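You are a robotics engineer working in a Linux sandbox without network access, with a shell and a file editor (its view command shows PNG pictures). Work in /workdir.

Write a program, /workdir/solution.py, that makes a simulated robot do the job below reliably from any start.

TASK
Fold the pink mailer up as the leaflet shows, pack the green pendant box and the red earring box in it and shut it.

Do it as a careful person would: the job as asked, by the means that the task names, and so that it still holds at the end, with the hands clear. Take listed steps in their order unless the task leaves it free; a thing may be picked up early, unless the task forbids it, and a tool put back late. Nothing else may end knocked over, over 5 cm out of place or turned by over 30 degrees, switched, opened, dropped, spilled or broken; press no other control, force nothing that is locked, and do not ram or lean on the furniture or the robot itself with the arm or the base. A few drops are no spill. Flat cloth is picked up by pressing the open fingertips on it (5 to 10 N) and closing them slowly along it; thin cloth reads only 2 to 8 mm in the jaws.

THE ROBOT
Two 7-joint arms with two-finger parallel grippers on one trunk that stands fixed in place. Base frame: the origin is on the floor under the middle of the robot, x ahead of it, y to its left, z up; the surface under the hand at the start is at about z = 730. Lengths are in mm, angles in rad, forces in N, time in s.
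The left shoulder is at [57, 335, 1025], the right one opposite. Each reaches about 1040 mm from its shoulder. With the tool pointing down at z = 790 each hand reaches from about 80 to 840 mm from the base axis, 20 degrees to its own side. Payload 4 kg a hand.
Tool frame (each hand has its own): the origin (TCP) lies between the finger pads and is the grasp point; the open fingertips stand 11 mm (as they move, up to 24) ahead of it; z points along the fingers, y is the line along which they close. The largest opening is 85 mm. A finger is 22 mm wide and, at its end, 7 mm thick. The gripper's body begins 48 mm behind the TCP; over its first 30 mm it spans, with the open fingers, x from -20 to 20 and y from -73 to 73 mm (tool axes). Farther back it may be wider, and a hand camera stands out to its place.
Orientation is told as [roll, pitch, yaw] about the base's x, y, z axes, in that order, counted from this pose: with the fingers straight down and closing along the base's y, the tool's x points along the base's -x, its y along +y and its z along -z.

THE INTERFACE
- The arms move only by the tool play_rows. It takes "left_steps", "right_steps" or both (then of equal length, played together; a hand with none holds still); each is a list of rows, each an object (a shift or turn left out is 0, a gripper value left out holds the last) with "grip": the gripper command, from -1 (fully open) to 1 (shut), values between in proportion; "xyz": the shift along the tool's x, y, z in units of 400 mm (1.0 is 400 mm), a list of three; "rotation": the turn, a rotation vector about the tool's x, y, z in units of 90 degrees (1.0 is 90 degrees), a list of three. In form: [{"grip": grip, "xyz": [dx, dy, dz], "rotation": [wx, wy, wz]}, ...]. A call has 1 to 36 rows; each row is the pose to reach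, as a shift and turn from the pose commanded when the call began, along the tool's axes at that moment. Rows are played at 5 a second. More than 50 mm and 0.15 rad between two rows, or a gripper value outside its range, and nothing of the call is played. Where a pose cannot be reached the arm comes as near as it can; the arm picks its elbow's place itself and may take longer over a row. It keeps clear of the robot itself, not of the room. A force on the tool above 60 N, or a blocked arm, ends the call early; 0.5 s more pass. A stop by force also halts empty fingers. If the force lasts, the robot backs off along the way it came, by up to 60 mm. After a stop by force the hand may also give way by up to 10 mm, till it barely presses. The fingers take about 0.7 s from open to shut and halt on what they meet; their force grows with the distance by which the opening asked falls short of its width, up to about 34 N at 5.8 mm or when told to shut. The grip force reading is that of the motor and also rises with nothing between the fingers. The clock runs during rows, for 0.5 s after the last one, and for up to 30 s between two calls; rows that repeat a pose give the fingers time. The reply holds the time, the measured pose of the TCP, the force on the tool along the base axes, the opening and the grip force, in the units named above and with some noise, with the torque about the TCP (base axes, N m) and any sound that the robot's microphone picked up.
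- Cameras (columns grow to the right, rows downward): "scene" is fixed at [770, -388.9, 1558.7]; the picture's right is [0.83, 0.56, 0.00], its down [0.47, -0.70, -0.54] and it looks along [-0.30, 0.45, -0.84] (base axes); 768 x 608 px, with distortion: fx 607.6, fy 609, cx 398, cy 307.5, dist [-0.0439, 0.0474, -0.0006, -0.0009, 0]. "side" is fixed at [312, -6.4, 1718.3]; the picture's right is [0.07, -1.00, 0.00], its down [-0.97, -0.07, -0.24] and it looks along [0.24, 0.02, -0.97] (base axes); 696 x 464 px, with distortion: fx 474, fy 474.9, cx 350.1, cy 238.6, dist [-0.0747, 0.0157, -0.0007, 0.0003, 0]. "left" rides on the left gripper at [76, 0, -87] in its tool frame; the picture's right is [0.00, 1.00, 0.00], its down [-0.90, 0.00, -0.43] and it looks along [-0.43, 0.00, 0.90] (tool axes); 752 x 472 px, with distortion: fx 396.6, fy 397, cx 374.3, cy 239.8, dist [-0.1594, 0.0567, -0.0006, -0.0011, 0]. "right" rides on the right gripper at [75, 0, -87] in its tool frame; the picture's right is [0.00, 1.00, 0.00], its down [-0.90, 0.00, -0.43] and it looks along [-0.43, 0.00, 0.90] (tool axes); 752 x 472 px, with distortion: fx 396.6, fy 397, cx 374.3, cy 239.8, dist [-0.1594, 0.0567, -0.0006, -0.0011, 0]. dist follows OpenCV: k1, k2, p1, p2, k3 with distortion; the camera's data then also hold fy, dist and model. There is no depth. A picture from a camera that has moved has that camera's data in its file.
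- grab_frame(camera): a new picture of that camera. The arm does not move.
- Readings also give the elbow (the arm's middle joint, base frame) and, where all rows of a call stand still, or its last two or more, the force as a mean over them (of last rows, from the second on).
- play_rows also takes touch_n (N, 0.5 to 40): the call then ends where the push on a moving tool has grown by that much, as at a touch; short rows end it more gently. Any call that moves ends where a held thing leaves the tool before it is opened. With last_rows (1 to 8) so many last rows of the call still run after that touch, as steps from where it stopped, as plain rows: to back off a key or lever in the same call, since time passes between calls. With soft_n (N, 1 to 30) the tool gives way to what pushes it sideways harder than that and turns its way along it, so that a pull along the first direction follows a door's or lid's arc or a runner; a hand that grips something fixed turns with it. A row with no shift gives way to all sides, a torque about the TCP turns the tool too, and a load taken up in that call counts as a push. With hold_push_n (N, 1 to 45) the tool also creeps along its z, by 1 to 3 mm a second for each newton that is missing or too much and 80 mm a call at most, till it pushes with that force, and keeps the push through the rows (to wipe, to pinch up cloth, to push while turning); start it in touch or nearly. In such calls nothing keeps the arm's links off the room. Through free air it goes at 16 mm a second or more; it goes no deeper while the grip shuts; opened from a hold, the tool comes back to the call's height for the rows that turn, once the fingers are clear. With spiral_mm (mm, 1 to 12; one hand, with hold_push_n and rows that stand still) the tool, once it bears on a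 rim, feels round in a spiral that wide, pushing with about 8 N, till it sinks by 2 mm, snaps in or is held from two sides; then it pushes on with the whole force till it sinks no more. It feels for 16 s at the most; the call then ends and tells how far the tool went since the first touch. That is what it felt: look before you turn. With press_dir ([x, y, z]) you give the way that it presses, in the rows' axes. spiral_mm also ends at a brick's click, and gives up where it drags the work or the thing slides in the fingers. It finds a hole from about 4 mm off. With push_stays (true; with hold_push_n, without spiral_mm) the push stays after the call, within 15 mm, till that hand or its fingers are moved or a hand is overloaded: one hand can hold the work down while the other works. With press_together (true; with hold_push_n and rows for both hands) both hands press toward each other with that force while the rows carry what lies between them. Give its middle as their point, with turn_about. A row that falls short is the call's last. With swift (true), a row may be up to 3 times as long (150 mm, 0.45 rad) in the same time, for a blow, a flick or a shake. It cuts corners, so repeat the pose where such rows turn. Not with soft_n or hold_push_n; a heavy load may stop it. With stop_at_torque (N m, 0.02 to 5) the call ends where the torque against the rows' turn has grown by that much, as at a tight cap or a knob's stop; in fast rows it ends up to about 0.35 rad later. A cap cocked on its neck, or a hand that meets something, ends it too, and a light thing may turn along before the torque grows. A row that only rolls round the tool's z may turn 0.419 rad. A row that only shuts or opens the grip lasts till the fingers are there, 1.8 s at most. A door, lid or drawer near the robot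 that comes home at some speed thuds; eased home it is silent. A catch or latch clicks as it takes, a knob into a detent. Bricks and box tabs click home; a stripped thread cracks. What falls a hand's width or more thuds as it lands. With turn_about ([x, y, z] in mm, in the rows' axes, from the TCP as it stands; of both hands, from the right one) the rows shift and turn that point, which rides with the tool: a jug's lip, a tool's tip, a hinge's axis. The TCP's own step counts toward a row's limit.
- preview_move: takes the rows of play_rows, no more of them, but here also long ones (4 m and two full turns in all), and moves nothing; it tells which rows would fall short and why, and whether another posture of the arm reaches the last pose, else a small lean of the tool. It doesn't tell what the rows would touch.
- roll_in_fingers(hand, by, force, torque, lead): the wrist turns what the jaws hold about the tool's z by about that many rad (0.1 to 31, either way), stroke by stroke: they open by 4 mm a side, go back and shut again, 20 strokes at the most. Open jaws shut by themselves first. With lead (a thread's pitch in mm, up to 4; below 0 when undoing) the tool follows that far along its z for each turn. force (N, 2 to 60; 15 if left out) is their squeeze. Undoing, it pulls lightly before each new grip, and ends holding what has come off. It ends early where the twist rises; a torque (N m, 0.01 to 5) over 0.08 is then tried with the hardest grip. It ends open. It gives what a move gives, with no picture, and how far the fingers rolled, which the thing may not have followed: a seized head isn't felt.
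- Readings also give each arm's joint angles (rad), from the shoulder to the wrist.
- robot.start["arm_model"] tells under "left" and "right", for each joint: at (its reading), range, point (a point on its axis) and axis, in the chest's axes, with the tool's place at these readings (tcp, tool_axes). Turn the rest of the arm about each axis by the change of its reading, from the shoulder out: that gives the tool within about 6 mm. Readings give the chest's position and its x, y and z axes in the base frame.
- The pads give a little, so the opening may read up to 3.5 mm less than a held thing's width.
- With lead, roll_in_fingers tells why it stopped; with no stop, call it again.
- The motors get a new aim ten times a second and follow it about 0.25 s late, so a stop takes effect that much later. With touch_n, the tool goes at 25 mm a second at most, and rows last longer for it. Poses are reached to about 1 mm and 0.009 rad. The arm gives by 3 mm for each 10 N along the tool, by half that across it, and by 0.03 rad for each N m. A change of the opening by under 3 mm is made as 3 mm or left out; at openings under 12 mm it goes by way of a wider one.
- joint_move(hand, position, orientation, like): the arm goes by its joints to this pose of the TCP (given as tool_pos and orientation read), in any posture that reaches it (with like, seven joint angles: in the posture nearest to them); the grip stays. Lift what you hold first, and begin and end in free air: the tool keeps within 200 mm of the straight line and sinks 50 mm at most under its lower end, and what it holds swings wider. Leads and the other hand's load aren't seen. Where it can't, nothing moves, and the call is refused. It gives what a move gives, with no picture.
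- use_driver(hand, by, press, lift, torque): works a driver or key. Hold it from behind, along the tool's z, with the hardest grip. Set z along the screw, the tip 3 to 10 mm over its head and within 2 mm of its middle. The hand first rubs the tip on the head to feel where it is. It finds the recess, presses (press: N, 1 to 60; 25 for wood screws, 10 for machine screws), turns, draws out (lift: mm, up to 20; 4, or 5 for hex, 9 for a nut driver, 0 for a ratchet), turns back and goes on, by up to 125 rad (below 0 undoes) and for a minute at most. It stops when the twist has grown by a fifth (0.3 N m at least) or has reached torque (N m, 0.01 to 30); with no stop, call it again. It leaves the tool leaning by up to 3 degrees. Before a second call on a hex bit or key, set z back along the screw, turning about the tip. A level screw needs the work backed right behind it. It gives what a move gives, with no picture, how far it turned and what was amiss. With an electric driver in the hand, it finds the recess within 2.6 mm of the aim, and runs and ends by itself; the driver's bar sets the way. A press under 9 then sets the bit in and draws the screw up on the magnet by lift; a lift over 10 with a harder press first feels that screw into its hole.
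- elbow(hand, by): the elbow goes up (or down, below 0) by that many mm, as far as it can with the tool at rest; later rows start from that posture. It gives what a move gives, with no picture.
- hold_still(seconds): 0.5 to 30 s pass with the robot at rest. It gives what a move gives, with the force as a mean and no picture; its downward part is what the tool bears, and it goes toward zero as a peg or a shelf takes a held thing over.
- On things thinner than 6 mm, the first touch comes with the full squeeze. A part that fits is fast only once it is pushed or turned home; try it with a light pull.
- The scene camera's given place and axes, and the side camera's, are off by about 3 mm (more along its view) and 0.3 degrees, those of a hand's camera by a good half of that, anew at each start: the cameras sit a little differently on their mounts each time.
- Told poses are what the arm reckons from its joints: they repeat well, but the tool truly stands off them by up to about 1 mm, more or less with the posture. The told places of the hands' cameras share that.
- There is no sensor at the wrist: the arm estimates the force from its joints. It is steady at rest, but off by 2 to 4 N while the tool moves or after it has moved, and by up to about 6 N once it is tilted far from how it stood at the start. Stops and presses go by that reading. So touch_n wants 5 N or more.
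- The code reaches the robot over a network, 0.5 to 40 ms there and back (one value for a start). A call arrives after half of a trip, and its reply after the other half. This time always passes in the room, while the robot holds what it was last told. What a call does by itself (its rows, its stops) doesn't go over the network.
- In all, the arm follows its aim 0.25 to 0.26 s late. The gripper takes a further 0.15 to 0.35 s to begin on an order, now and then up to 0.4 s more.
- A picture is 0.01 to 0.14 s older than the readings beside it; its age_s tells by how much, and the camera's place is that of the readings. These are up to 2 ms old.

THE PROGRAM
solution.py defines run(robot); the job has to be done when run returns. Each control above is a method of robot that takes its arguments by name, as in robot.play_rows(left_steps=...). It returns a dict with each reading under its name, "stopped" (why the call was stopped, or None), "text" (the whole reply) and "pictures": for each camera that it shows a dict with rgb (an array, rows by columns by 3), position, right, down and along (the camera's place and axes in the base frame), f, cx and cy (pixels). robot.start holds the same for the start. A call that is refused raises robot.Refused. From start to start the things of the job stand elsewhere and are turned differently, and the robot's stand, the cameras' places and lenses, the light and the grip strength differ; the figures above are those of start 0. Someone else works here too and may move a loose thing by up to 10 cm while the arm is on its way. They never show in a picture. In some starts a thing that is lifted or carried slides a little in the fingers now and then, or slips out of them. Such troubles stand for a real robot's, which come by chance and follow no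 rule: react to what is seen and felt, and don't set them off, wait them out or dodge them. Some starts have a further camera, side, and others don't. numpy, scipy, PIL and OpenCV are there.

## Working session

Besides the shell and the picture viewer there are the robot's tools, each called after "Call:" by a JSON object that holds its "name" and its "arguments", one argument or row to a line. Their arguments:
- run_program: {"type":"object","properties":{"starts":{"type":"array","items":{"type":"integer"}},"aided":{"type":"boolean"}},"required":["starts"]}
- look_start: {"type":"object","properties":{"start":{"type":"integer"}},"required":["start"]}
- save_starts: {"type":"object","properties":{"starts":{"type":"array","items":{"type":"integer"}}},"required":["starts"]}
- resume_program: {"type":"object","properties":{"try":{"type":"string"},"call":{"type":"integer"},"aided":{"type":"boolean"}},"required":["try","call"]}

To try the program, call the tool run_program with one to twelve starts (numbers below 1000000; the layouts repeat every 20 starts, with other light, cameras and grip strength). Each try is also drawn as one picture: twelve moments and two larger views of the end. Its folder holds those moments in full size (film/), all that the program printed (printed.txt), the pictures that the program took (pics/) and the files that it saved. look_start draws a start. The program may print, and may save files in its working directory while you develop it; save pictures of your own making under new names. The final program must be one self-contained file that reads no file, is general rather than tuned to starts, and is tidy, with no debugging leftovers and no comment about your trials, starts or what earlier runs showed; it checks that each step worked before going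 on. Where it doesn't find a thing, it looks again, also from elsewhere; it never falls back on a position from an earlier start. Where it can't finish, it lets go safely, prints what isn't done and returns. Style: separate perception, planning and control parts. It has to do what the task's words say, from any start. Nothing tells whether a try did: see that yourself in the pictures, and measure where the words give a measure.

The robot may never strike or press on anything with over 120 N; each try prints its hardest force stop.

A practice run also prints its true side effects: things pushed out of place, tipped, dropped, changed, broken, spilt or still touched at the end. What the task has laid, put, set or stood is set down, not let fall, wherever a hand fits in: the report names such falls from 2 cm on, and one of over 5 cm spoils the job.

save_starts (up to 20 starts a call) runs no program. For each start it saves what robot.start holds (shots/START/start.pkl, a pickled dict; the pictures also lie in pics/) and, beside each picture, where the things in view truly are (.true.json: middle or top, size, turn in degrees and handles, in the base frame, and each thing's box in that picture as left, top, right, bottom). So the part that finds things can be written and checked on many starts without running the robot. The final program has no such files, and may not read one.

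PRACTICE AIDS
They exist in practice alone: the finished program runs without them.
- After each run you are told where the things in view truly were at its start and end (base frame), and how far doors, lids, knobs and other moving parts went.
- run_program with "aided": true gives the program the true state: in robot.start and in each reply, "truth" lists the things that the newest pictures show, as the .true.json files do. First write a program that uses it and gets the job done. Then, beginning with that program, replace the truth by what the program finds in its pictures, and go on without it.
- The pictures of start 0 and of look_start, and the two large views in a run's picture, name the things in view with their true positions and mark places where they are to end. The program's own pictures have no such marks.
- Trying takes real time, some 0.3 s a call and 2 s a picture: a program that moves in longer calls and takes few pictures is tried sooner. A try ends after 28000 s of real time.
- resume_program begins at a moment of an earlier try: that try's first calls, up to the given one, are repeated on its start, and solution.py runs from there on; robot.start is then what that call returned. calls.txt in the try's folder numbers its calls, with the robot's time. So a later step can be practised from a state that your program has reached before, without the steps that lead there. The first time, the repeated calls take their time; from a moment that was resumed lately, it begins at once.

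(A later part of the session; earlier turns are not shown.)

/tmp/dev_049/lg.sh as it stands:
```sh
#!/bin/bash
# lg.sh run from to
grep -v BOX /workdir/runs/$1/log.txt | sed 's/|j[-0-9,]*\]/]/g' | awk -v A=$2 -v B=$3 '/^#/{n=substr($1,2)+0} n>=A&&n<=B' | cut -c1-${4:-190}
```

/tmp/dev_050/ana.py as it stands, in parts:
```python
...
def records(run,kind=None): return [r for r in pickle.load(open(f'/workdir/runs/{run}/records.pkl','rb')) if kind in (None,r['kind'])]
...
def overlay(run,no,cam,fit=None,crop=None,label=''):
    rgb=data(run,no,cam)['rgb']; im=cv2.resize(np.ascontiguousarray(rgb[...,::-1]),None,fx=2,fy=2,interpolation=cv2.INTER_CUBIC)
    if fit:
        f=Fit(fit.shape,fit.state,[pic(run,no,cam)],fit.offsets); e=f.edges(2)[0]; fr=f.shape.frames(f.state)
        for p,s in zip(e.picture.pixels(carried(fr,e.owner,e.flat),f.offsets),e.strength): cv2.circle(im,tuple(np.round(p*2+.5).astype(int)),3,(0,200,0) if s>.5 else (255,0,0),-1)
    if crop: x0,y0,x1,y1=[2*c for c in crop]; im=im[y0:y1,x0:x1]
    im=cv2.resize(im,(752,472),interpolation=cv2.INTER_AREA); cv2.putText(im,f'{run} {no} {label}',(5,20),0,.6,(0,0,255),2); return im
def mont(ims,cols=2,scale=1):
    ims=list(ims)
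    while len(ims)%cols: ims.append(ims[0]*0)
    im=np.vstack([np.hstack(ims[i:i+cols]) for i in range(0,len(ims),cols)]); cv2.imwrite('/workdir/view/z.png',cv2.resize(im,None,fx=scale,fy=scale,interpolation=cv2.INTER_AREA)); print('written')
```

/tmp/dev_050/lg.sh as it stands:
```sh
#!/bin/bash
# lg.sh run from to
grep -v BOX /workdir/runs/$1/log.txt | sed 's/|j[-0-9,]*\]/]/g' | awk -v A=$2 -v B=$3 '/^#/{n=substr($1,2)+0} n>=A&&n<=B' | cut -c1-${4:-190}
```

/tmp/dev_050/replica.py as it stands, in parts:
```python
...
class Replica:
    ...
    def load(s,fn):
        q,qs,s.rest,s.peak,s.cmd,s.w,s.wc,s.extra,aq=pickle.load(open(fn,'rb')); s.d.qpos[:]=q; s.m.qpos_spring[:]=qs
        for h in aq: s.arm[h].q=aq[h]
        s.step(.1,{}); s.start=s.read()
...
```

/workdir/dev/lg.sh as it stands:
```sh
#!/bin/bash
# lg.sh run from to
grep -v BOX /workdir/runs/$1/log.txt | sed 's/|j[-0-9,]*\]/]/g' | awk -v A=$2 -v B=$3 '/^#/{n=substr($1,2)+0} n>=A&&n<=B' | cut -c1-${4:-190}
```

Call:
{"name": "run_program", "arguments": {
  "starts": [0],
  "aided": true
}}

```text
start 0: the program ran to its end; ended at 86 s after 13 calls; force stops 0; side effects: none; picture: runs/051_start0/film.png
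truly, at the start (base frame, mm): pink mailer middle [476.0, 122.0, 731.0], turned -134.0 degrees; green pendant box middle [685.0, -175.0, 740.0], turned -107.0 degrees; pink mailer inside top [479.0, 119.0, 733.0], turned -134.0 degrees; red earring box middle [548.0, -150.0, 741.0], turned -92.0 degrees; folded teal t-shirt middle [515.0, -302.0, 760.0], turned -89.0 degrees; pink mailer left inner wall middle [605.0, 258.0, 731.0], turned to 0.0 degrees (shut 90.0, open 0.0); pink mailer left wall top middle [581.0, 232.0, 731.0], turned to 0.0 degrees (shut 90.0, open 0.0); pink mailer left outer wall middle [556.0, 206.0, 731.0], turned to -0.0 degrees (shut 90.0, open 0.0); pink mailer left front ear middle [486.0, 256.0, 731.0], turned to -0.0 degrees (shut 90.0, open 0.0); folded teal t-shirt middle [523.0, -298.0, 740.0], turned -91.0 degrees; pink mailer left back ear middle [610.0, 138.0, 731.0], turned to 0.0 degrees (shut 90.0, open 0.0); pink mailer right lid wing middle [535.0, -66.0, 731.0], turned to 0.0 degrees (shut 90.0, open 0.0); pink mailer front wall middle [414.0, 181.0, 731.0], turned to 0.0 degrees (shut 90.0, open 0.0); shirt tray middle [540.0, 494.0, 750.0], turned -90.0 degrees; blue t-shirt middle [638.0, 502.0, 757.0], its own corners (two of the hem, then the upper outer ends) [[686.0, 557.0, 769.0], [688.0, 406.0, 736.0], [542.0, 487.0, 735.0], [669.0, 576.0, 761.0]], the middle of its top edge [683.0, 568.0, 736.0], 25% lying open; pink mailer right back ear middle [467.0, -12.0, 731.0], turned to 0.0 degrees (shut 90.0, open 0.0)
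truly, at the end (base frame, mm): pink mailer middle [476.0, 122.0, 731.0], turned -134.0 degrees; green pendant box middle [685.0, -175.0, 740.0], turned -107.0 degrees; pink mailer inside top [479.0, 119.0, 733.0], turned -134.0 degrees; red earring box middle [548.0, -150.0, 741.0], turned -92.0 degrees; pink mailer front wall middle [414.0, 181.0, 731.0], turned to 0.0 degrees (shut 90.0, open 0.0); pink mailer right front ear middle [343.0, 105.0, 731.0], turned to -0.0 degrees (shut 90.0, open 0.0); pink mailer left front ear middle [486.0, 256.0, 731.0], turned to -0.0 degrees (shut 90.0, open 0.0); pink mailer right outer wall middle [396.0, 38.0, 731.0], turned to -0.0 degrees (shut 90.0, open 0.0); pink mailer left outer wall middle [556.0, 206.0, 731.0], turned to -0.0 degrees (shut 90.0, open 0.0); pink mailer right wall top middle [372.0, 12.0, 731.0], turned to 0.0 degrees (shut 90.0, open 0.0); pink mailer left wall top middle [581.0, 232.0, 731.0], turned to 0.0 degrees (shut 90.0, open 0.0); pink mailer back wall middle [539.0, 62.0, 731.0], turned to -0.0 degrees (shut 90.0, open 0.0); pink mailer right inner wall middle [348.0, -14.0, 731.0], turned to 0.0 degrees (shut 90.0, open 0.0); pink mailer right back ear middle [467.0, -12.0, 731.0], turned to 0.0 degrees (shut 90.0, open 0.0); pink mailer left inner wall middle [605.0, 258.0, 731.0], turned to 0.0 degrees (shut 90.0, open 0.0); pink mailer left back ear middle [610.0, 138.0, 731.0], turned to 0.0 degrees (shut 90.0, open 0.0)
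truly, parts that move: pink mailer left inner wall turns from 90 (shut) to 0 (open) degrees: 0 at the start, 0 to 0 on the way, 0 at the end; pink mailer left wall top turns from 90 (shut) to 0 (open) degrees: 0 at the start, 0 to 0 on the way, 0 at the end; pink mailer left outer wall turns from 90 (shut) to 0 (open) degrees: -0 at the start, -0 to -0 on the way, -0 at the end; pink mailer left front ear turns from 90 (shut) to 0 (open) degrees: -0 at the start, -0 to -0 on the way, -0 at the end; pink mailer left back ear turns from 90 (shut) to 0 (open) degrees: 0 at the start, 0 to 0 on the way, 0 at the end; pink mailer right lid wing turns from 90 (shut) to 0 (open) degrees: 0 at the start, 0 to 0 on the way, 0 at the end; pink mailer front wall turns from 90 (shut) to 0 (open) degrees: 0 at the start, 0 to 0 on the way, 0 at the end; pink mailer right back ear turns from 90 (shut) to 0 (open) degrees: 0 at the start, 0 to 0 on the way, 0 at the end
9, 59, 120, 29, 66, 88] e[-617, 188, 575] r [9, 9, -14, 105, -26, 57, 140] e[325, 127, 710]
    [] [-0.2  0.1  0.7]
wristflip t18.6 l [111, -47, 60, 120, -153, -65, -89] e[-610, 176, 587] r [9, 9, -14, 105, -26, 57, 141] e[325, 127, 710]
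    [] [-0.1  0.1  0.6]
back t29.9 l [112, -48, 60, 120, 28, 66, 89] e[-614, 185, 579] r [9, 9, -14, 105, -26, 57, 141] e[325, 127, 710]
    [] [0.  0.3 0.8]
shoulderflip t38.6 l [-64, 47, -116, 117, 30, 66, 90] e[-611, 182, 583] r [9, 9, -14, 105, -26, 57, 141] e[325, 127, 710]
    [] [-0.3 -0.2  1.4]
back t47.4 l [112, -48, 59, 120, 29, 66, 88] e[-613, 185, 580] r [9, 9, -14, 105, -26, 57, 141] e[325, 127, 710]
    [] [-0.3 -0.6  1.6]
canon t56.4 l [-68, 42, -113, 117, 23, 62, 98] e[-592, 149, 612] r [9, 9, -14, 105, -26, 57, 141] e[325, 127, 710]
    [] [ 0.  -0.5 -0.9]
wristflip t67.8 l [-68, 42, -113, 117, 23, 62, 98] e[-592, 150, 612] r [13, 9, -9, 106, 153, -57, -39] e[320, 125, 710]
    [] [-0.2 -0.3 -0.5]
back t78.1 l [-68, 42, -113, 117, 23, 62, 98] e[-592, 150, 612] r [8, 10, -15, 105, -25, 57, 140] e[326, 128, 710]
   refused it found no way there; nothing moved
shoulderflip t78.1 l [-68, 42, -113, 117, 23, 62, 98] e[-592, 150, 612] r [8, 10, -15, 105, -25, 57, 140] e[326, 128, 710]
    [] [ 0.3 -0.2 -0.8]
back t78.8 l [-68, 42, -113, 117, 23, 62, 98] e[-592, 150, 612] r [8, 10, -15, 105, -26, 57, 140] e[327, 129, 710]
    [] [ 0.5 -0.3 -0.8]
canon t83.5 l [-68, 42, -113, 117, 23, 62, 98] e[-592, 150, 612] r [-35, 42, -96, 105, 33, 59, 84] e[501, 280, 610]
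a pose is out of reach
t: 86.4
left_tool_pos: [378.8, 194.4, 1032.4]
left_orientation: [-0.4, 0.21, 0.482]
left_ft_force: [-1.2, -0.4, -0.9]
left_torque: [0.08, -0.34, 0.23]
left_width: 85.1
left_grasp_force: 0.0
left_joint angles: [-1.042, 0.763, -1.812, 1.909, 0.457, 1.126, 1.759]
left_elbow: [193.0, 584.0, 1333.1]
right_tool_pos: [393.6, -70.6, 1365.1]
right_orientation: [0.407, 0.215, -0.487]
right_ft_force: [-0.6, -0.1, 0.0]
right_torque: [-0.07, -0.04, 0.01]
right_width: 85.1
right_grasp_force: 0.0
right_joint angles: [-0.023, 0.419, -1.166, 0.492, 0.187, 2.049, 1.703]
right_elbow: [225.8, -342.9, 1411.1]
right hand out of reach, approached as far as the arm can: row 8 (row 8: joint 6 at its end (1 is at the shoulder); short by 8.0 mm and 0.0 rad)
left joints allow a turn about the tool's z of: [2.094, -5.76]
right joints allow a turn about the tool's z of: [4.887, -1.396]
chest position: [0.1, 0.1, 1024
[array([ -1., -43., -59.]), array([0., 0., 0.])]
```

View /workdir/runs/051_start0/film.png

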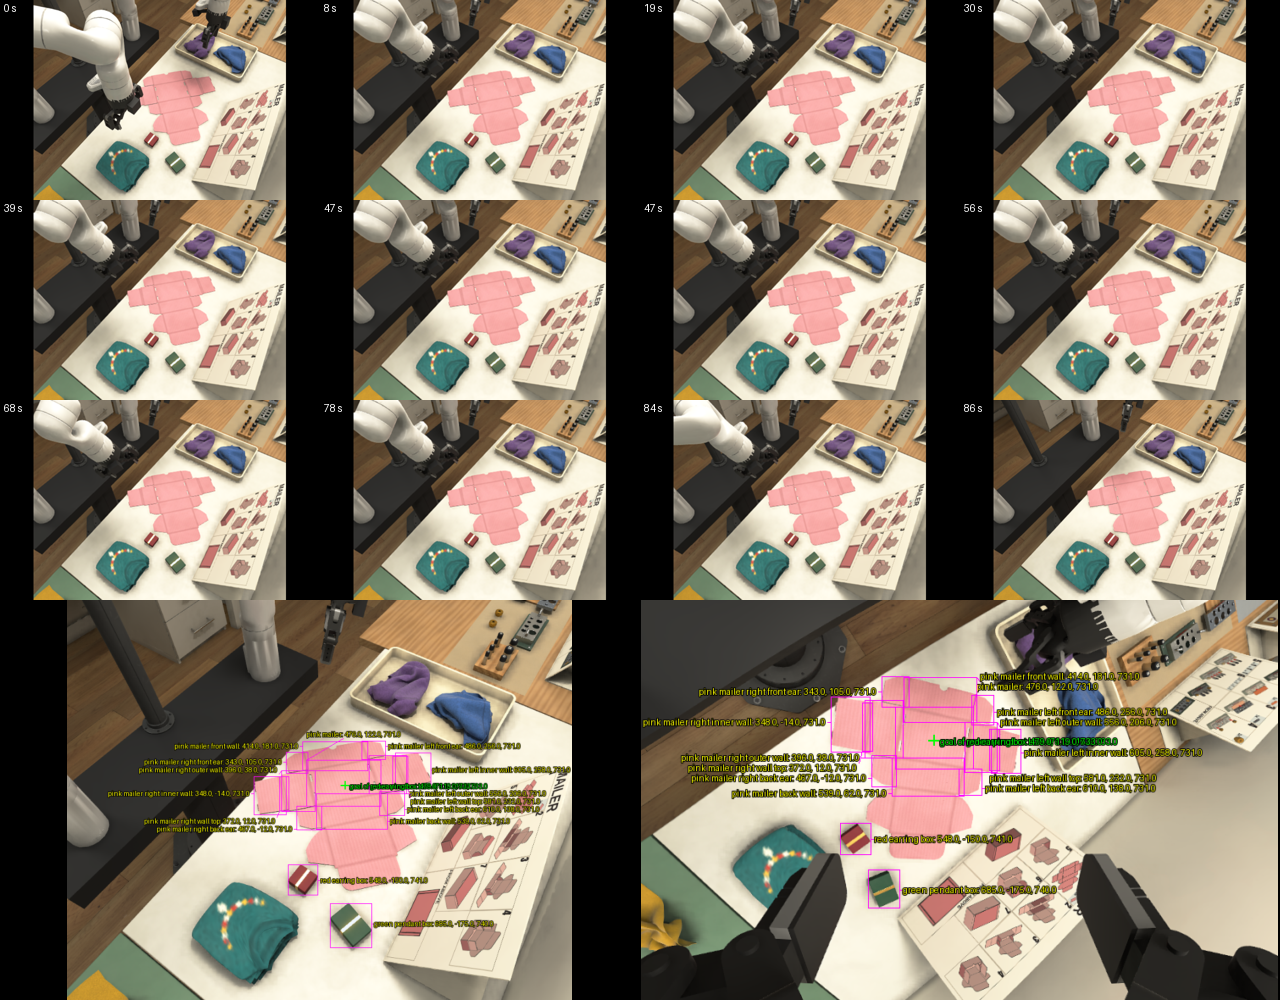

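```bash
cd /workdir; head -5 runs/051_start0/printed.txt
```

```text
start t0.0 l [-30, 49, -75, 78, 47, 87, 139] e[-494, 325, 577] r [-14, 32, -50, 85, 25, 75, 142] e[391, 269, 655]
turned t3.2 l [39, 38, 61, 81, -33, 80, 23] e[-172, 271, 623] r [61, 45, 85, 88, -45, 88, 25] e[73, 218, 589]
look t7.8 l [112, -49, 59, 120, 29, 66, 88] e[-617, 188, 575] r [9, 9, -14, 105, -26, 57, 140] e[325, 127, 710]
    [] [-0.2  0.1  0.7]
wristflip t18.6 l [111, -47, 60, 120, -153, -65, -89] e[-610, 176, 587] r [9, 9, -14, 105, -26, 57, 141] e[325, 127, 710]
```

```bash
cd /workdir/dev; grep -n "=====" ../runs/050_start26/log.txt | sed -n 6,9p; ./lg.sh 050_start26 186 262 170 | grep -v "/press\|CONFIRM False"
```

```text
171:===== raising the left side
203:===== rolling the left side into its slots
237:===== raising the right side
265:===== rolling the right side into its slots
#186 t357 crease_side:1309/wait L[-90,0,105|-1,-2,2|w0] R[33,-7,6|-1,0,41|w0] 
#187 t360 crease_side:1310 L[-217,-0,140|0,-1,-1|w0] R[33,-7,6|-1,0,40|w0] LBE=84 LI=24 LS=1
#188 t364 crease_side:1312 L[-140,-5,53|0,0,-1|w50] R[33,-7,6|-1,-0,41|w0] LO=36
#189 t366 crease_side:1313 L[-96,-4,69|-1,-1,-0|w14] R[33,-7,6|-1,-0,41|w0] back=84 LBE=87 LI=17 LO=75 LS=-1
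#190 t372 crease_side:1314 L[-96,-4,69|-1,1,0|w3] R[33,-7,6|-1,-0,41|w0] LI=6 LO=79 LS=-4
#191 t375 crease_side:1317 L[-144,-3,28|0,-2,3|w3] LBE=84 LI=11 LO=20 LS=80 STOP stopped in row 13 (left hand): the held thing left the tool; the commanded 
#192 t376 crease_side:1317 R[32,-7,6|4,-2,47|w0] 
#193 t377 crease_side:1317 L[-144,-3,26|-5,-1,3|w3] R[32,-7,6|4,-2,47|w0]  ['left hand out of reach, approached as far as the arm can: row 1 (row 1: joint 1 at its end (1
#194 t383 crease_side:1320/wait L[-144,-3,26|-5,-1,3|w3] R[32,-7,6|4,-2,47|w0] 
#195 t384 crease_side:1321 L[-144,-3,26|-5,-3,3|w3] R[32,-7,6|4,-2,47|w0]  ['left hand out of reach, approached as far as the arm can: row 1 (row 1: joint 1 at its end (1
#196 t384 withdraw:1148/back_out L[-144,-3,26|-5,-3,3|w3] R[32,-7,6|4,-2,47|w0] 
#197 t387 withdraw:1148/back_out L[-141,-2,32|0,-0,-0|w17] R[32,-7,6|4,-2,47|w0] LI=25 LO=27 LS=56 ['left hand out of reach, approached as far as the arm can: row 3 (row 
#198 t388 withdraw:1148/back_out R[32,-7,6|3,-3,9|w0] 
#199 t390 withdraw:1148/back_out R[54,-8,71|-0,-0,1|w0] 
#200 t395 look:1107/views L[-129,-95,292|0,-1,-1|w85] R[126,-23,291|-0,-1,-0|w85] LI=20 LO=32 LS=44
  LOOK err -1.2,0.9,0.2 sup 0.96 LO=33/32 LI=11/20 LS=52/44 0.3s
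===== rolling the left side into its slots
#203 t401 roll_side:1334/turn_to L[-177,-4,125|1,-1,-1|w45] R[54,-59,110|-0,0,-0|w60] 
#206 t405 roll_side:1334/pinch_front_wall R[33,-53,33|-1,2,1|w3] back=82 front=90
#209 t406 roll_side:1335 L[-164,-5,68|-2,1,-1|w45] 
#210 t412 roll_side:1336 L[-70,-5,10|2,-1,1|w32] LBE=89 LI=86 LO=89 LS=74
#211 t414 roll_side:1337 L[-80,-5,10|4,-2,-1|w9] LFE=90 LI=110 LS=70
#212 t416 roll_side:1338 L[-81,-5,7|-0,-8,38|w9] LI=108 LS=73 @p-29,418,0
#213 t418 roll_side:1341 L[-83,-5,7|1,-0,-1|w30] 
#214 t419 roll_side:1342 L[-83,-5,86|1,-0,-1|w30] 
#215 t421 roll_side:1350/release_front_wall R[50,-57,96|-1,-1,3|w60]  @p-29,415,0
#216 t427 look:1107/views L[-129,-95,292|-1,1,-1|w85] R[125,-22,291|-0,-1,-2|w85] 
  LOOK err -1.5,1.1,-0.1 sup 0.96 LO=90/90 LI=113/106 0.4s
#219 t433 roll_side:1334/turn_to L[-64,-4,100|2,1,0|w45] R[54,-60,110|1,0,0|w60] 
#222 t436 roll_side:1334/pinch_front_wall R[34,-53,34|-1,-0,2|w3]  @p-29,417,0 tilt1
#225 t437 roll_side:1335 L[-64,-6,100|2,1,-0|w45] 
#226 t440 roll_side:1336 L[-70,-5,10|-1,0,0|w32] 
#227 t442 roll_side:1337 L[-81,-6,10|3,-1,1|w9] 
#228 t444 roll_side:1338 L[-80,-6,9|-4,-8,43|w9] LI=104 LS=76
#229 t446 roll_side:1341 L[-81,-5,7|0,-1,-2|w30] 
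#230 t448 roll_side:1342 L[-82,-6,85|2,-1,-1|w30] 
#231 t448 roll_side:1345 L[-76,-6,74|1,-0,-0|w0] 
#232 t450 roll_side:1346 L[-75,-7,68|-3,-5,31|w0] LBE=91 LI=95 LO=90 LS=85 ['heard: click, click']
#233 t451 roll_side:1347 L[-77,-5,75|2,-1,0|w0] back=88 LBE=90
#234 t453 roll_side:1350/release_front_wall R[50,-58,96|-1,-3,2|w60]  @p-29,415,0
#235 t459 look:1107/views L[-129,-94,291|1,-2,-0|w85] R[126,-22,291|-1,-0,0|w85] 
  LOOK err -1.4,0.5,-0.3 sup 0.97 LO=88/90 LI=93/94 LS=93/86 0.4s
===== raising the right side
#238 t464 crease_side:1304/turn_to L[-36,-24,101|0,0,0|w0] R[235,0,99|0,-0,-0|w0] 
#241 t466 crease_side:1305/hold_down L[-36,-6,6|0,1,1|w0] 
#246 t470 crease_side:1307/lift_edge L[-36,-6,5|-1,-0,43|w0] R[235,1,0|0,-1,4|w0] 
#247 t474 crease_side:1307/push_along L[-36,-6,5|-2,-1,44|w0] R[217,1,38|8,-2,5|w0] RI=22 RS=14
#248 t475 crease_side:1307/push_along L[-36,-6,5|-2,-1,44|w0] R[229,1,37|-1,-1,2|w0] RI=6 RS=0
#249 t476 crease_side:1307/lift_edge L[-36,-6,5|-2,-1,45|w0] R[235,0,1|-1,-1,-0|w0] 
#250 t480 crease_side:1307/lift_edge L[-35,-6,5|-2,-1,44|w0] R[208,1,32|2,-0,1|w0] RI=35 RS=14
#251 t486 crease_side:1308 L[-35,-6,5|-2,-1,44|w0] R[88,1,104|-0,-0,3|w0] RI=46 RO=72
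#252 t489 crease_side:1309/wait L[-35,-6,5|-2,-1,44|w0] R[89,1,104|-0,-1,2|w0] 
#253 t493 crease_side:1310 L[-35,-6,5|-2,-1,44|w0] R[214,1,140|-1,1,2|w0] RI=23
#254 t497 crease_side:1312 L[-35,-6,5|-2,-1,44|w0] R[139,-3,52|-1,1,1|w50] RO=37 RS=3
#255 t499 crease_side:1313 L[-35,-6,5|-2,-1,44|w0] R[94,-3,68|1,-2,-0|w16] RI=16 RO=75 RS=2
#256 t500 crease_side:1314 L[-35,-5,5|-2,-1,44|w0] R[95,-2,68|1,-1,1|w3] RI=4 RO=81 RS=-4
#257 t504 crease_side:1317 L[-35,-5,5|-2,-1,43|w0] R[144,-2,23|17,-5,17|w3] RFE=94 RO=17 RS=98
#258 t509 crease_side:1320/wait L[-36,-5,5|-3,-1,44|w0] R[144,-2,23|15,-2,16|w3] RI=0 RS=102
#259 t511 crease_side:1321 L[-36,-5,5|-3,-1,44|w0] R[124,-2,54|1,2,4|w3] RFE=92 RI=2 RO=50 RS=55
#260 t515 crease_side:1322 L[-36,-5,5|-4,-1,44|w0] R[174,-3,125|0,1,1|w45] RI=10
#261 t516 crease_side:1323/ease L[-34,-6,6|-2,1,-1|w0] 
#262 t521 look:1107/views L[-128,-94,292|-1,-0,-0|w85] R[126,-21,291|-1,0,-1|w85] RO=38
```

```bash
cd /workdir/runs; for s in 21 23 24 26 30 31 33 39; do grep -h "roll_side:1338\|roll_side:1346" 050_start$s/log.txt | sed 's/|j[-0-9,]*\]/]/g; s/roll_side://' | cut -c1-120 | sed "s/^/$s /"; done; for s in 23 24 26 30 31 33 39; do tail -1 050_start$s/printed.txt; done
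```

```text
21 #180 t385 1338 L[-81,-4,9|-6,-7,44|w9] LI=103 LS=77
21 #196 t412 1338 L[-80,-4,9|-6,-6,44|w9] 
21 #200 t419 1346 L[-75,-4,67|-3,-3,30|w0] LI=86 LS=94
21 #242 t511 1338 R[80,-3,10|12,-6,44|w9] RI=99 RS=82 @p-63,413,-1 ['heard: click, click']
21 #246 t517 1346 R[73,-2,65|4,-1,24|w0] RI=86 RS=94
23 #210 t416 1338 L[-81,-2,9|-8,-7,42|w9] LI=102 LS=79
23 #214 t422 1346 L[-70,-3,62|2,-2,15|w0] LI=88 LS=92
23 #256 t517 1338 R[80,-4,11|8,-5,45|w9] RI=106 RS=74
23 #272 t544 1338 R[80,-4,9|10,-4,38|w9] 
23 #276 t551 1346 R[73,-3,65|3,-1,24|w0] RI=86 RS=94
24 #181 t379 1338 L[-80,-4,3|-2,-2,31|w9] LI=106 LS=74
24 #197 t407 1338 L[-81,-4,3|-5,-3,33|w9] 
24 #201 t413 1346 L[-70,-4,62|4,-1,20|w0] LI=86 LS=95 @p-211,420,1
24 #243 t512 1338 R[80,-2,8|8,-5,29|w9] RI=100 RS=81 ['heard: click, click']
24 #247 t518 1346 R[74,-3,66|3,-1,19|w0] RI=86 RS=94
26 #212 t416 1338 L[-81,-5,7|-0,-8,38|w9] LI=108 LS=73 @p-29,418,0
26 #228 t444 1338 L[-80,-6,9|-4,-8,43|w9] LI=104 LS=76
26 #232 t450 1346 L[-75,-7,68|-3,-5,31|w0] LBE=91 LI=95 LO=90 LS=85 ['heard: click, click']
26 #275 t542 1338 R[80,-1,5|7,-5,34|w9] RI=99 RS=81 ['heard: click, click']
26 #279 t548 1346 R[73,-1,66|2,-4,28|w0] RI=86 RS=94
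30 #180 t378 1338 L[-81,-4,10|-4,-7,39|w9] LI=108 LS=72
30 #196 t405 1338 L[-80,-3,10|-7,-8,40|w9] LI=100 LS=80 ['heard: click, click']
30 #200 t411 1346 L[-73,-3,66|-1,-1,23|w0] LI=86 LS=94
30 #242 t503 1338 R[81,-5,5|6,-3,30|w9] RI=99 RS=81 ['heard: click, click']
30 #246 t510 1346 R[69,-3,62|-6,-0,16|w0] RI=87 RS=92
31 #207 t412 1338 L[-80,-4,6|-6,-5,38|w9] back=86 LI=97 LS=84 ['heard: click, click']
31 #211 t418 1346 L[-73,-5,65|-2,-2,28|w0] LI=86 LS=94
31 #253 t508 1338 R[80,-2,9|9,-7,42|w9] RI=100 RS=80 ['heard: click, click']
31 #257 t514 1346 R[73,-3,65|0,-2,23|w0] RI=86 RS=94
33 #181 t375 1338 L[-80,-1,4|-5,-2,36|w9] back=86 LI=99 LS=82 ['heard: click, click']
33 #185 t381 1346 L[-70,-2,62|2,0,20|w0] LI=85 LS=95
33 #228 t478 1338 R[81,-5,4|4,-5,30|w9] RI=99 RS=82 ['heard: click, click']
33 #232 t484 1346 R[75,-5,67|4,-3,28|w0] RI=86 RS=94
39 #209 t410 1338 L[-61,43,3|-2,-4,34|w9]  ['heard: click, click']
39 #213 t416 1346 L[-55,44,65|1,-5,30|w0] 
39 #257 t517 1338 R[88,95,4|5,-3,27|w9]  ['heard: click, click']
39 #261 t523 1346 R[84,91,67|3,-2,21|w0] 
back=91 flap=88 front=89 LBE=90 LFE=90 LI=88 LO=90 LS=91 LW=93 lid=91 RBE=90 RFE=90 RI=86 RO=90 RS=93 RW=91 -61,405,-3
back=91 flap=88 front=89 LBE=90 LFE=90 LI=86 LO=90 LS=93 LW=93 lid=91 RBE=90 RFE=90 RI=86 RO=90 RS=93 RW=91 -214,413,-1
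back=91 flap=88 front=89 LBE=90 LFE=90 LI=94 LO=90 LS=85 LW=93 lid=91 RBE=90 RFE=90 RI=86 RO=90 RS=93 RW=93 -29,403,-1
back=91 flap=88 front=89 LBE=90 LFE=90 LI=87 LO=90 LS=92 LW=93 lid=91 RBE=90 RFE=90 RI=87 RO=90 RS=92 RW=92 -33,421,-1
back=91 flap=88 front=89 LBE=90 LFE=90 LI=87 LO=90 LS=93 LW=92 lid=91 RBE=90 RFE=90 RI=87 RO=90 RS=93 RW=93 -73,413,-2
back=91 flap=88 front=89 LBE=90 LFE=90 LI=85 LO=90 LS=94 LW=92 lid=91 RBE=90 RFE=90 RI=86 RO=90 RS=93 RW=91 -63,405,0
back=91 flap=88 front=89 LBE=90 LFE=90 LI=87 LO=90 LS=93 LW=95 lid=91 RBE=90 RFE=90 RI=86 RO=90 RS=93 RW=90 -225,410,-1
```

```bash
cd /workdir/runs; for s in 24 30 31 39; do echo "-- $s"; awk '/===== packing the green/{f=1} /===== folding the flap/{f=0} f' 050_start$s/log.txt | sed 's/|j[-0-9,]*\]/]/g; s/pack:[0-9]*\///' | grep -v "look:\|LOOK" | grep "pick\|BOX\|withdraw\|=====\|CONFIRM T" | awk '/BOX/{printf "  [%s %s]", $2,$3; next} {printf "\n%s", substr($0,1,135)}' | grep -B4 -A1 "withdraw" | grep -v "withdraw.* L\[" | head -24; done
```

```text
-- 24
===== packing the green pendant box  [gre 0.8,-1.5,0.7]  [red 3.4,-0.1,-0.5]
#265 t546 pick R[210,134,125|1,1,-1|w70]   [gre 2.3,1.3,0.3]
#267 t548 pick R[210,187,62|-2,1,-1|w70]   [gre 2.6,1.2,0.3]
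#269 t550 pick R[211,191,4|1,2,-2|w0]  @g-92,625,-1 z10
#272 t553 withdraw:1148/back_out R[211,191,4|0,2,-3|w0] 
#273 t554 withdraw:1148/back_out R[210,184,76|-1,2,-3|w14]   [gre None]  [red 2.7,0.5,-0.8]
#278 t562 pick R[211,135,124|-1,0,-2|w70]   [gre 2.2,1.4,0.4]
-- 30
-- 31
#266 t528 pick R[270,273,62|-3,1,1|w70]  @g208,713,0 z10  [gre -3.3,-13.6,-0.5]
#268 t529 pick R[272,286,62|-2,1,1|w70]  @g215,741,0 z10  [gre 1.0,-0.0,-0.2]
#270 t530 pick R[283,327,62|-1,-1,3|w70]   [gre 1.0,-0.4,-0.2]
#272 t532 pick R[284,337,20|-1,1,22|w0]  @g192,743,6 z10
#275 t535 withdraw:1148/back_out R[283,337,21|-1,-1,2|w0] 
#276 t537 withdraw:1148/back_out R[283,330,93|-1,-0,-0|w14]   [gre None]  [red 1.3,-0.0,-0.3]
#281 t546 pick R[283,278,125|-2,0,0|w69]   [gre 0.9,1.3,-0.6]
#283 t548 pick R[257,328,66|-3,-7,8|w71]   [gre 1.2,0.9,-0.5]
#285 t550 pick R[240,328,35|-9,-30,41|w44]  @g211,750,13 z10
#288 t555 withdraw:1148/back_out R[242,327,34|-1,-0,2|w33]  STOP stopped in row 3 (right hand): the held thing left the tool; the comma
#289 t556 withdraw:1148/back_out R[241,327,34|-0,-1,1|w33] 
#290 t557 withdraw:1148/back_out R[241,328,34|0,-2,3|w33]  STOP stopped in row 1 (right hand): the force on the tool changed by as much
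#291 t560 withdraw:1148/back_out R[245,320,106|-2,1,1|w47]   [gre None]  [red 2.0,1.0,0.4]
#296 t568 pick R[261,281,124|-1,0,0|w70]   [gre 1.1,0.6,0.1]
-- 39

===== packing the green pendant box
  CONFIRM True err 37.9,50.8,21.6 n182 m0.95
#272 t538 withdraw:1148/back_out R[248,140,269|-2,-1,3|w85] 
#273 t539 withdraw:1148/back_out R[248,140,269|-2,-1,3|w85]   [gre 101.8,44.5,9.8]  [red 15.1,98.8,-1.2]  [gre 101.4,43.5,9.9]  [red 15.1,98.0,-1.0]
#289 t562 pick R[233,336,124|-1,-2,1|w70]   [gre 100.2,46.7,9.4]
```

```bash
cd /workdir/runs; grep -n "@p\|LOOK\|CONFIRM T\|=====" 050_start39/log.txt | sed 's/|j[-0-9,]*\]/]/g' | sed 's/ L\[[^]]*\]//; s/ R\[[^]]*\]//' | cut -c1-110 | sed -n 1,50p; cat 050_start39/printed.txt
```

```text
1:#1 t4 survey:1641/turn_to  @p-264,361,-21 @g-29,603,7 z10 @r-23,494,0 z11
8:===== raising the front wall
20:  LOOK err 1.1,-1.6,0.0 sup 0.98  0.1s
36:  LOOK err 1.4,-2.0,0.1 sup 0.97  0.1s
49:  LOOK err 0.2,21.9,1.5 sup 0.98  0.1s
69:  LOOK err 0.7,22.6,1.5 sup 0.99 front=62/0 0.2s
72:===== raising the back wall
93:  LOOK err 36.2,68.1,20.3 sup 0.95 back=52/-0 front=51/0 0.4s
96:===== setting both walls upright
118:  LOOK err 37.8,66.9,20.6 sup 0.97 back=85/-0 front=87/0 LFE=-16/-0 LBE=-12/0 RFE=-17/0 RBE=-12/0 0.4s
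121:===== folding the right ears in
140:  LOOK err 37.1,67.2,20.4 sup 0.82 RFE=86/0 RBE=86/0 front=87/0 back=79/-0 LFE=-16/-0 LBE=-12/0 0.5s
143:===== folding the left ears in
168:  LOOK err 36.9,65.4,21.7 sup 0.91 LFE=90/-0 LBE=89/0 front=87/0 back=85/-0 RFE=87/0 RBE=87/0 0.4s
171:===== raising the left side
197:  LOOK err 38.2,65.5,21.7 sup 0.96 LO=40/-0 LI=13/0 front=83/0 back=84/-0 LFE=91/-0 LBE=89/0 LS=52/0 RFE=8
200:===== rolling the left side into its slots
216:  LOOK err 38.3,59.9,21.9 sup 0.97 LO=87/-0 LI=92/0 front=90/0 back=86/-0 LFE=90/-0 LBE=90/0 LS=93/0 RFE=8
219:===== raising the right side
245:  LOOK err 37.4,57.5,22.3 sup 0.96 RO=32/-0 RI=14/0 front=88/0 back=86/-0 LFE=90/-0 LBE=90/0 LO=90/-0 LS=9
248:===== rolling the right side into its slots
264:  LOOK err 37.9,50.8,21.6 sup 0.94 RO=87/-0 RI=93/0 front=90/0 back=90/-0 LFE=90/-0 LBE=90/0 LO=90/-0 LS=9
267:===== packing the green pendant box
269:  CONFIRM True err 37.9,50.8,21.6 n182 m0.95
275:  LOOK err 38.8,51.3,21.9 sup 0.96 front=90/0 back=90/-0 LFE=90/-0 LBE=90/0 LO=90/-0 LS=93/0 LI=86/0 RFE=9
285:  LOOK err 40.2,60.2,20.6 sup 0.96 front=90/0 back=90/-0 LFE=90/-0 LBE=90/0 LO=90/-0 LS=93/0 LI=86/0 RFE=9
293:#293 t566 pack:1454/pick LBE=90 LFE=90 LI=87 LO=90 LS=93 RBE=90 @p-225,423,0 @g73,650,-164 z10 tilt180 @r-
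302:  LOOK err 1.2,-2.2,-0.4 sup 0.96  0.1s
305:===== packing the red earring box
320:  LOOK err 0.9,-2.2,-0.5 sup 0.97  0.1s
323:===== folding the flap and the left wing
326:#325 t612 fold_flap_and_left_wing:1356  @p-224,421,0 @g-257,425,179 z13 tilt180 @r-189,422,0 z14
333:#332 t635 fold_flap_and_left_wing:1365/push_round LW=161 @p-224,424,-1 @g-257,429,178 z13 tilt180 @r-190,4
335:#334 t643 fold_flap_and_left_wing:1365/push_round LW=95 @p-224,422,0 @g-258,427,178 z13 tilt180
339:  LOOK err 1.6,-2.0,-0.2 sup 0.92 LW=93/95 flap=82/76 0.3s
342:===== folding the right wing
357:  LOOK err 0.5,-2.3,-0.2 sup 0.94 RW=90/90 0.2s
360:===== shutting the lid
364:#362 t700 shut_lid:1386 back=91 flap=95 lid=17 @p-225,413,-1 @g-258,418,177 z13 tilt180 @r-190,412,-1 z14
371:#369 t710 shut_lid:1389 lid=62 @p-225,410,-1 @g-258,414,177 z13 tilt180 @r-188,409,-2 z14
381:  LOOK err 2.4,-2.3,0.0 sup 0.87 lid=85/91 flap=83/88 0.3s
While raising the front wall: the fingers missed the green pendant box.
While packing the green pendant box: the mailer is not where it was.
Done #380 t733
back=91 flap=88 front=89 LBE=90 LFE=90 LI=87 LO=90 LS=93 LW=95 lid=91 RBE=90 RFE=90 RI=86 RO=90 RS=93 RW=90 -225,410,-1
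```

```bash
cd /workdir/runs; cat 050_start30/printed.txt | head -5; grep -B14 -m1 "withdraw.*" <(awk '/===== packing the green/{f=1} f' 050_start30/log.txt) | sed 's/|j[-0-9,]*\]/]/g' | cut -c1-150; echo; awk '/===== packing the green/{f=1} /===== packing the red/{f=0} f' 050_start31/log.txt | sed 's/|j[-0-9,]*\]/]/g; s/pack:[0-9]*\///' | grep -v "look:\|withdraw.* L\[" | cut -c1-150 | head -60
```

```text
While raising the front wall: the fingers missed the red earring box.
While raising the left side: a pose is out of reach.
While withdrawing the left hand: a pose is out of reach.
Done #346 t694
back=91 flap=88 front=89 LBE=90 LFE=90 LI=87 LO=90 LS=92 LW=93 lid=91 RBE=90 RFE=90 RI=87 RO=90 RS=92 RW=92 -33,421,-1

===== packing the green pendant box
#263 t525 turn_to L[-241,-26,270|-1,1,-0|w85] R[241,-19,270|-2,2,0|w85] 
#264 t527 pick R[270,224,125|-2,1,0|w70] 
  BOX gre 0.7,0.6,0.3
#266 t528 pick R[270,273,62|-3,1,1|w70]  @g208,713,0 z10
  BOX gre -3.3,-13.6,-0.5
#268 t529 pick R[272,286,62|-2,1,1|w70]  @g215,741,0 z10
  BOX gre 1.0,-0.0,-0.2
#270 t530 pick R[283,327,62|-1,-1,3|w70] 
  BOX gre 1.0,-0.4,-0.2
#272 t532 pick R[284,337,20|-1,1,22|w0]  @g192,743,6 z10
#275 t535 withdraw:1148/back_out R[283,337,21|-1,-1,2|w0] 
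#276 t537 withdraw:1148/back_out R[283,330,93|-1,-0,-0|w14] 
  LOOK err 1.5,1.0,0.1 sup 0.97  0.1s
  BOX gre None
  BOX red 1.3,-0.0,-0.3
#280 t543 turn_to L[-241,-25,270|0,-1,1|w85] R[242,-19,270|-3,1,0|w85] 
#281 t546 pick R[283,278,125|-2,0,0|w69] 
  BOX gre 0.9,1.3,-0.6
#283 t548 pick R[257,328,66|-3,-7,8|w71] 
  BOX gre 1.2,0.9,-0.5
#285 t550 pick R[240,328,35|-9,-30,41|w44]  @g211,750,13 z10
#288 t555 withdraw:1148/back_out R[242,327,34|-1,-0,2|w33]  STOP stopped in row 3 (right hand): the held thing left the tool; the commanded 
#289 t556 withdraw:1148/back_out R[241,327,34|-0,-1,1|w33] 
#290 t557 withdraw:1148/back_out R[241,328,34|0,-2,3|w33]  STOP stopped in row 1 (right hand): the force on the tool changed by as much as 
#291 t560 withdraw:1148/back_out R[245,320,106|-2,1,1|w47] 
  LOOK err 1.7,1.0,0.1 sup 0.96  0.1s
  BOX gre None
  BOX red 2.0,1.0,0.4
#295 t566 turn_to L[-241,-27,270|-0,1,0|w85] R[242,-19,270|-2,3,0|w85] 
#296 t568 pick R[261,281,124|-1,0,0|w70] 
  BOX gre 1.1,0.6,0.1
#298 t571 pick R[281,338,62|-3,0,-0|w70] 
  BOX gre 0.6,-0.0,0.0
#300 t573 pick R[272,339,16|-3,-12,15|w49]  @g205,748,14 z10
#301 t574 pick R[279,342,54|-2,1,-0|w49]  @g212,751,13 z48 tilt2
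#302 t578 pack:1459 R[237,-10,54|-2,1,0|w49]  @g164,400,-1 z48 tilt2
  CONFIRM False err 1.7,1.0,0.1 n188 m0.98
#305 t582 pack:1461 R[-14,-0,90|-1,1,-0|w49]  @g-89,414,-1 z84 tilt12
#306 t584 set_down R[-29,3,30|-3,1,1|w49]  @g-103,417,-1 z24 tilt12
#307 t585 set_down R[-30,3,24|-1,2,1|w49]  STOP stopped in row 1 (right hand): the force on the tool changed by as much as 
#308 t587 set_down R[-10,-4,107|-2,-0,-0|w55]  @g-105,418,-1 z13
  LOOK err 1.0,0.7,0.1 sup 0.97  0.1s
  BOX gre 0.7,0.1,-0.3
  BOX red 1.3,0.6,0.4
```

```bash
cd /workdir/dev; sed -n 1,60p ana.py | cut -c1-200; python3 - <<'E'
import pickle
R=pickle.load(open('/workdir/runs/050_start31/records.pkl','rb'))
print([(r['n'],r['pics']) for r in R if r['kind']=='box' and 262<r['n']<300])
print(pickle.load(open('shirts.pkl','rb'))[11])
E
sed -n 8,50p ../runs/050_start39/log.txt | sed 's/|j[-0-9,]*\]/]/g' | cut -c1-150
```

```text
import sys,glob,json,pickle,time,cv2,numpy as np
G={}; exec(compile(''.join(open(f'/workdir/dev/{f}.py').read() for f in ('a_head','p_see','p_eyes','b_pose','c_plan')),'see','exec'),G); globals().update(G)
import functools
@functools.lru_cache(None)
def files(run): return sorted((f for f in glob.glob(f'/workdir/runs/{run}/pics/*.png') if '/000_' not in f),key=lambda f:int(f.split('/')[-1].split('_')[0]))
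def path(run,no,cam=None): return f'/workdir/runs/{run}/pics/000_{cam}.png' if no==0 else files(run)[no-1]
def data(run,no,cam=None):
    f=path(run,no,cam); d=json.load(open(f[:-4]+'.json')); d['rgb']=cv2.imread(f)[...,::-1]; return d
def pic(run,no,cam): return Picture(cam,data(run,no,cam))
def records(run,kind=None): return [r for r in pickle.load(open(f'/workdir/runs/{run}/records.pkl','rb')) if kind in (None,r['kind'])]
def offs(r): o=defaultdict(lambda:np.zeros(6)); o.update(r['offsets']); return o
def st(d): return defaultdict(float,d)
def overlay(run,no,cam,fit=None,crop=None,label=''):
    rgb=data(run,no,cam)['rgb']; im=cv2.resize(np.ascontiguousarray(rgb[...,::-1]),None,fx=2,fy=2,interpolation=cv2.INTER_CUBIC)
    if fit:
        f=Fit(fit.shape,fit.state,[pic(run,no,cam)],fit.offsets); e=f.edges(2)[0]; fr=f.shape.frames(f.state)
        for p,s in zip(e.picture.pixels(carried(fr,e.owner,e.flat),f.offsets),e.strength): cv2.circle(im,tuple(np.round(p*2+.5).astype(int)),3,(0,200,0) if s>.5 else (255,0,0),-1)
    if crop: x0,y0,x1,y1=[2*c for c in crop]; im=im[y0:y1,x0:x1]
    im=cv2.resize(im,(752,472),interpolation=cv2.INTER_AREA); cv2.putText(im,f'{run} {no} {label}',(5,20),0,.6,(0,0,255),2); return im
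def mont(ims,cols=2,scale=1):
    ims=list(ims)
    while len(ims)%cols: ims.append(ims[0]*0)
    im=np.vstack([np.hstack(ims[i:i+cols]) for i in range(0,len(ims),cols)]); cv2.imwrite('/workdir/view/z.png',cv2.resize(im,None,fx=scale,fy=scale,interpolation=cv2.INTER_AREA)); print('written')
[(265, [(75, 'right')]), (267, [(76, 'right')]), (269, [(77, 'right')]), (271, [(78, 'right')]), (279, [(79, 'left'), (80, 'right')]), (279, [(79, 'left'), (80, 'right')]), (282, [(81, 'right')]), (284, [(82, 'right')]), (294, [(83, 'left'), (84, 'right')]), (294, [(83, 'left'), (84, 'right')]), (297, [(85, 'right')]), (299, [(86, 'right')])]
(298.0, 423.0)
===== raising the front wall
#8 t11 park:1444/turn_to L[-238,-45,269|2,-1,0|w85] R[234,63,270|-4,-2,-0|w85] 
#9 t15 park:1444/pick R[155,258,125|-2,-1,1|w69] 
  BOX gre 0.8,0.7,-0.1
#11 t16 park:1444/pick R[136,307,60|-0,-2,1|w69] 
  BOX gre 0.8,0.6,-0.2
#13 t18 park:1444/pick R[134,312,4|-0,-0,1|w0] 
#14 t19 withdraw:1148/back_out L[-238,-46,270|1,-1,1|w85] 
#15 t20 withdraw:1148/back_out L[-238,-46,270|0,-1,1|w85] 
#16 t21 withdraw:1148/back_out R[133,312,4|-0,-0,1|w0] 
#17 t23 withdraw:1148/back_out R[137,306,76|-1,-3,0|w14] 
#18 t26 look:1107/views L[-91,-115,292|0,-1,2|w85] R[121,41,291|1,-3,1|w85] 
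  LOOK err 1.1,-1.6,0.0 sup 0.98  0.1s
  BOX gre 102.5,43.2,11.4
  BOX red 0.4,-1.3,0.0
#21 t29 park:1444/turn_to L[-238,-46,270|0,-1,1|w85] R[235,62,270|-2,0,-1|w85] 
#22 t31 park:1444/pick R[198,158,124|-1,-1,2|w66] 
  BOX red 0.8,1.3,0.2
#24 t32 park:1444/pick R[180,207,62|-0,-3,-0|w66] 
  BOX red 0.3,1.3,0.1
#26 t35 park:1444/pick R[178,212,7|-1,-2,-1|w45] 
#27 t36 park:1444/pick R[178,212,53|0,-2,-1|w45] 
#28 t38 park:1448 R[155,312,54|-1,-2,-0|w45] 
#29 t39 park:1449/set_down R[155,310,21|-2,-1,1|w45] 
#30 t41 park:1449/set_down R[155,312,6|-2,-1,1|w45]  STOP stopped in row 1 (right hand): the force on the tool changed by as much as 
#31 t43 park:1449/set_down R[157,305,92|0,-0,-0|w51] 
#32 t46 park:1451 R[236,63,270|-2,0,-1|w85] 
#33 t48 look:1107/views L[-91,-115,292|-1,-1,-0|w85] R[122,40,292|-1,1,0|w85] 
  LOOK err 1.4,-2.0,0.1 sup 0.97  0.1s
  BOX gre 102.7,43.2,8.9
  BOX red 15.8,99.5,-0.3
#36 t53 drag_away:1180/turn_to L[-238,-46,269|-1,-2,1|w85] R[40,31,60|0,-1,0|w0] 
  CONFIRM False err 1.4,-2.0,0.1 n314 m0.97
#39 t54 drag_away:1181/hold_down R[40,30,7|-1,1,0|w0] 
#40 t56 drag_away:1181/press R[40,31,4|0,0,9|w0] 
#41 t56 drag_away:1181/press R[40,31,4|4,0,19|w0] 
#42 t57 drag_away:1181/press R[40,31,4|-0,-0,18|w0] 
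  CONFIRM False err 1.4,-2.0,0.1 n289 m0.96
#45 t59 drag_away:1182/drag R[28,58,4|3,-9,18|w0] 
#46 t60 drag_away:1183/ease R[26,66,7|-1,-1,1|w0] 
#47 t65 look:1107/views L[-90,-115,291|-0,-1,1|w85] R[122,41,292|-2,-1,1|w85] 
  LOOK err 0.2,21.9,1.5 sup 0.98  0.1s
  BOX gre 102.6,43.5,9.1
```

```bash
cd /workdir/dev; python3 - <<'E'
from ana import *
R=records('050_start39','box'); print([(r['n'],r['pics'][-1]) for r in R if r['n']<24 or 285<r['n']<295])
ims=[overlay('050_start31',n,'right') for n in (78,81,82,86)]
n1=[r['pics'][-1][0] for r in R if r['n']==12][0]; n2=[r['pics'][-1][0] for r in R if 288<r['n']<293][0]
ims+=[overlay('050_start39',n,'right') for n in (n1,n2)]
mont(ims,2,.75)
E
```

```text
[(7, (4, 'right')), (7, (4, 'right')), (10, (5, 'right')), (12, (6, 'right')), (20, (8, 'right')), (20, (8, 'right')), (23, (9, 'right')), (287, (84, 'right')), (287, (84, 'right')), (290, (85, 'right')), (292, (86, 'right'))]
written
```

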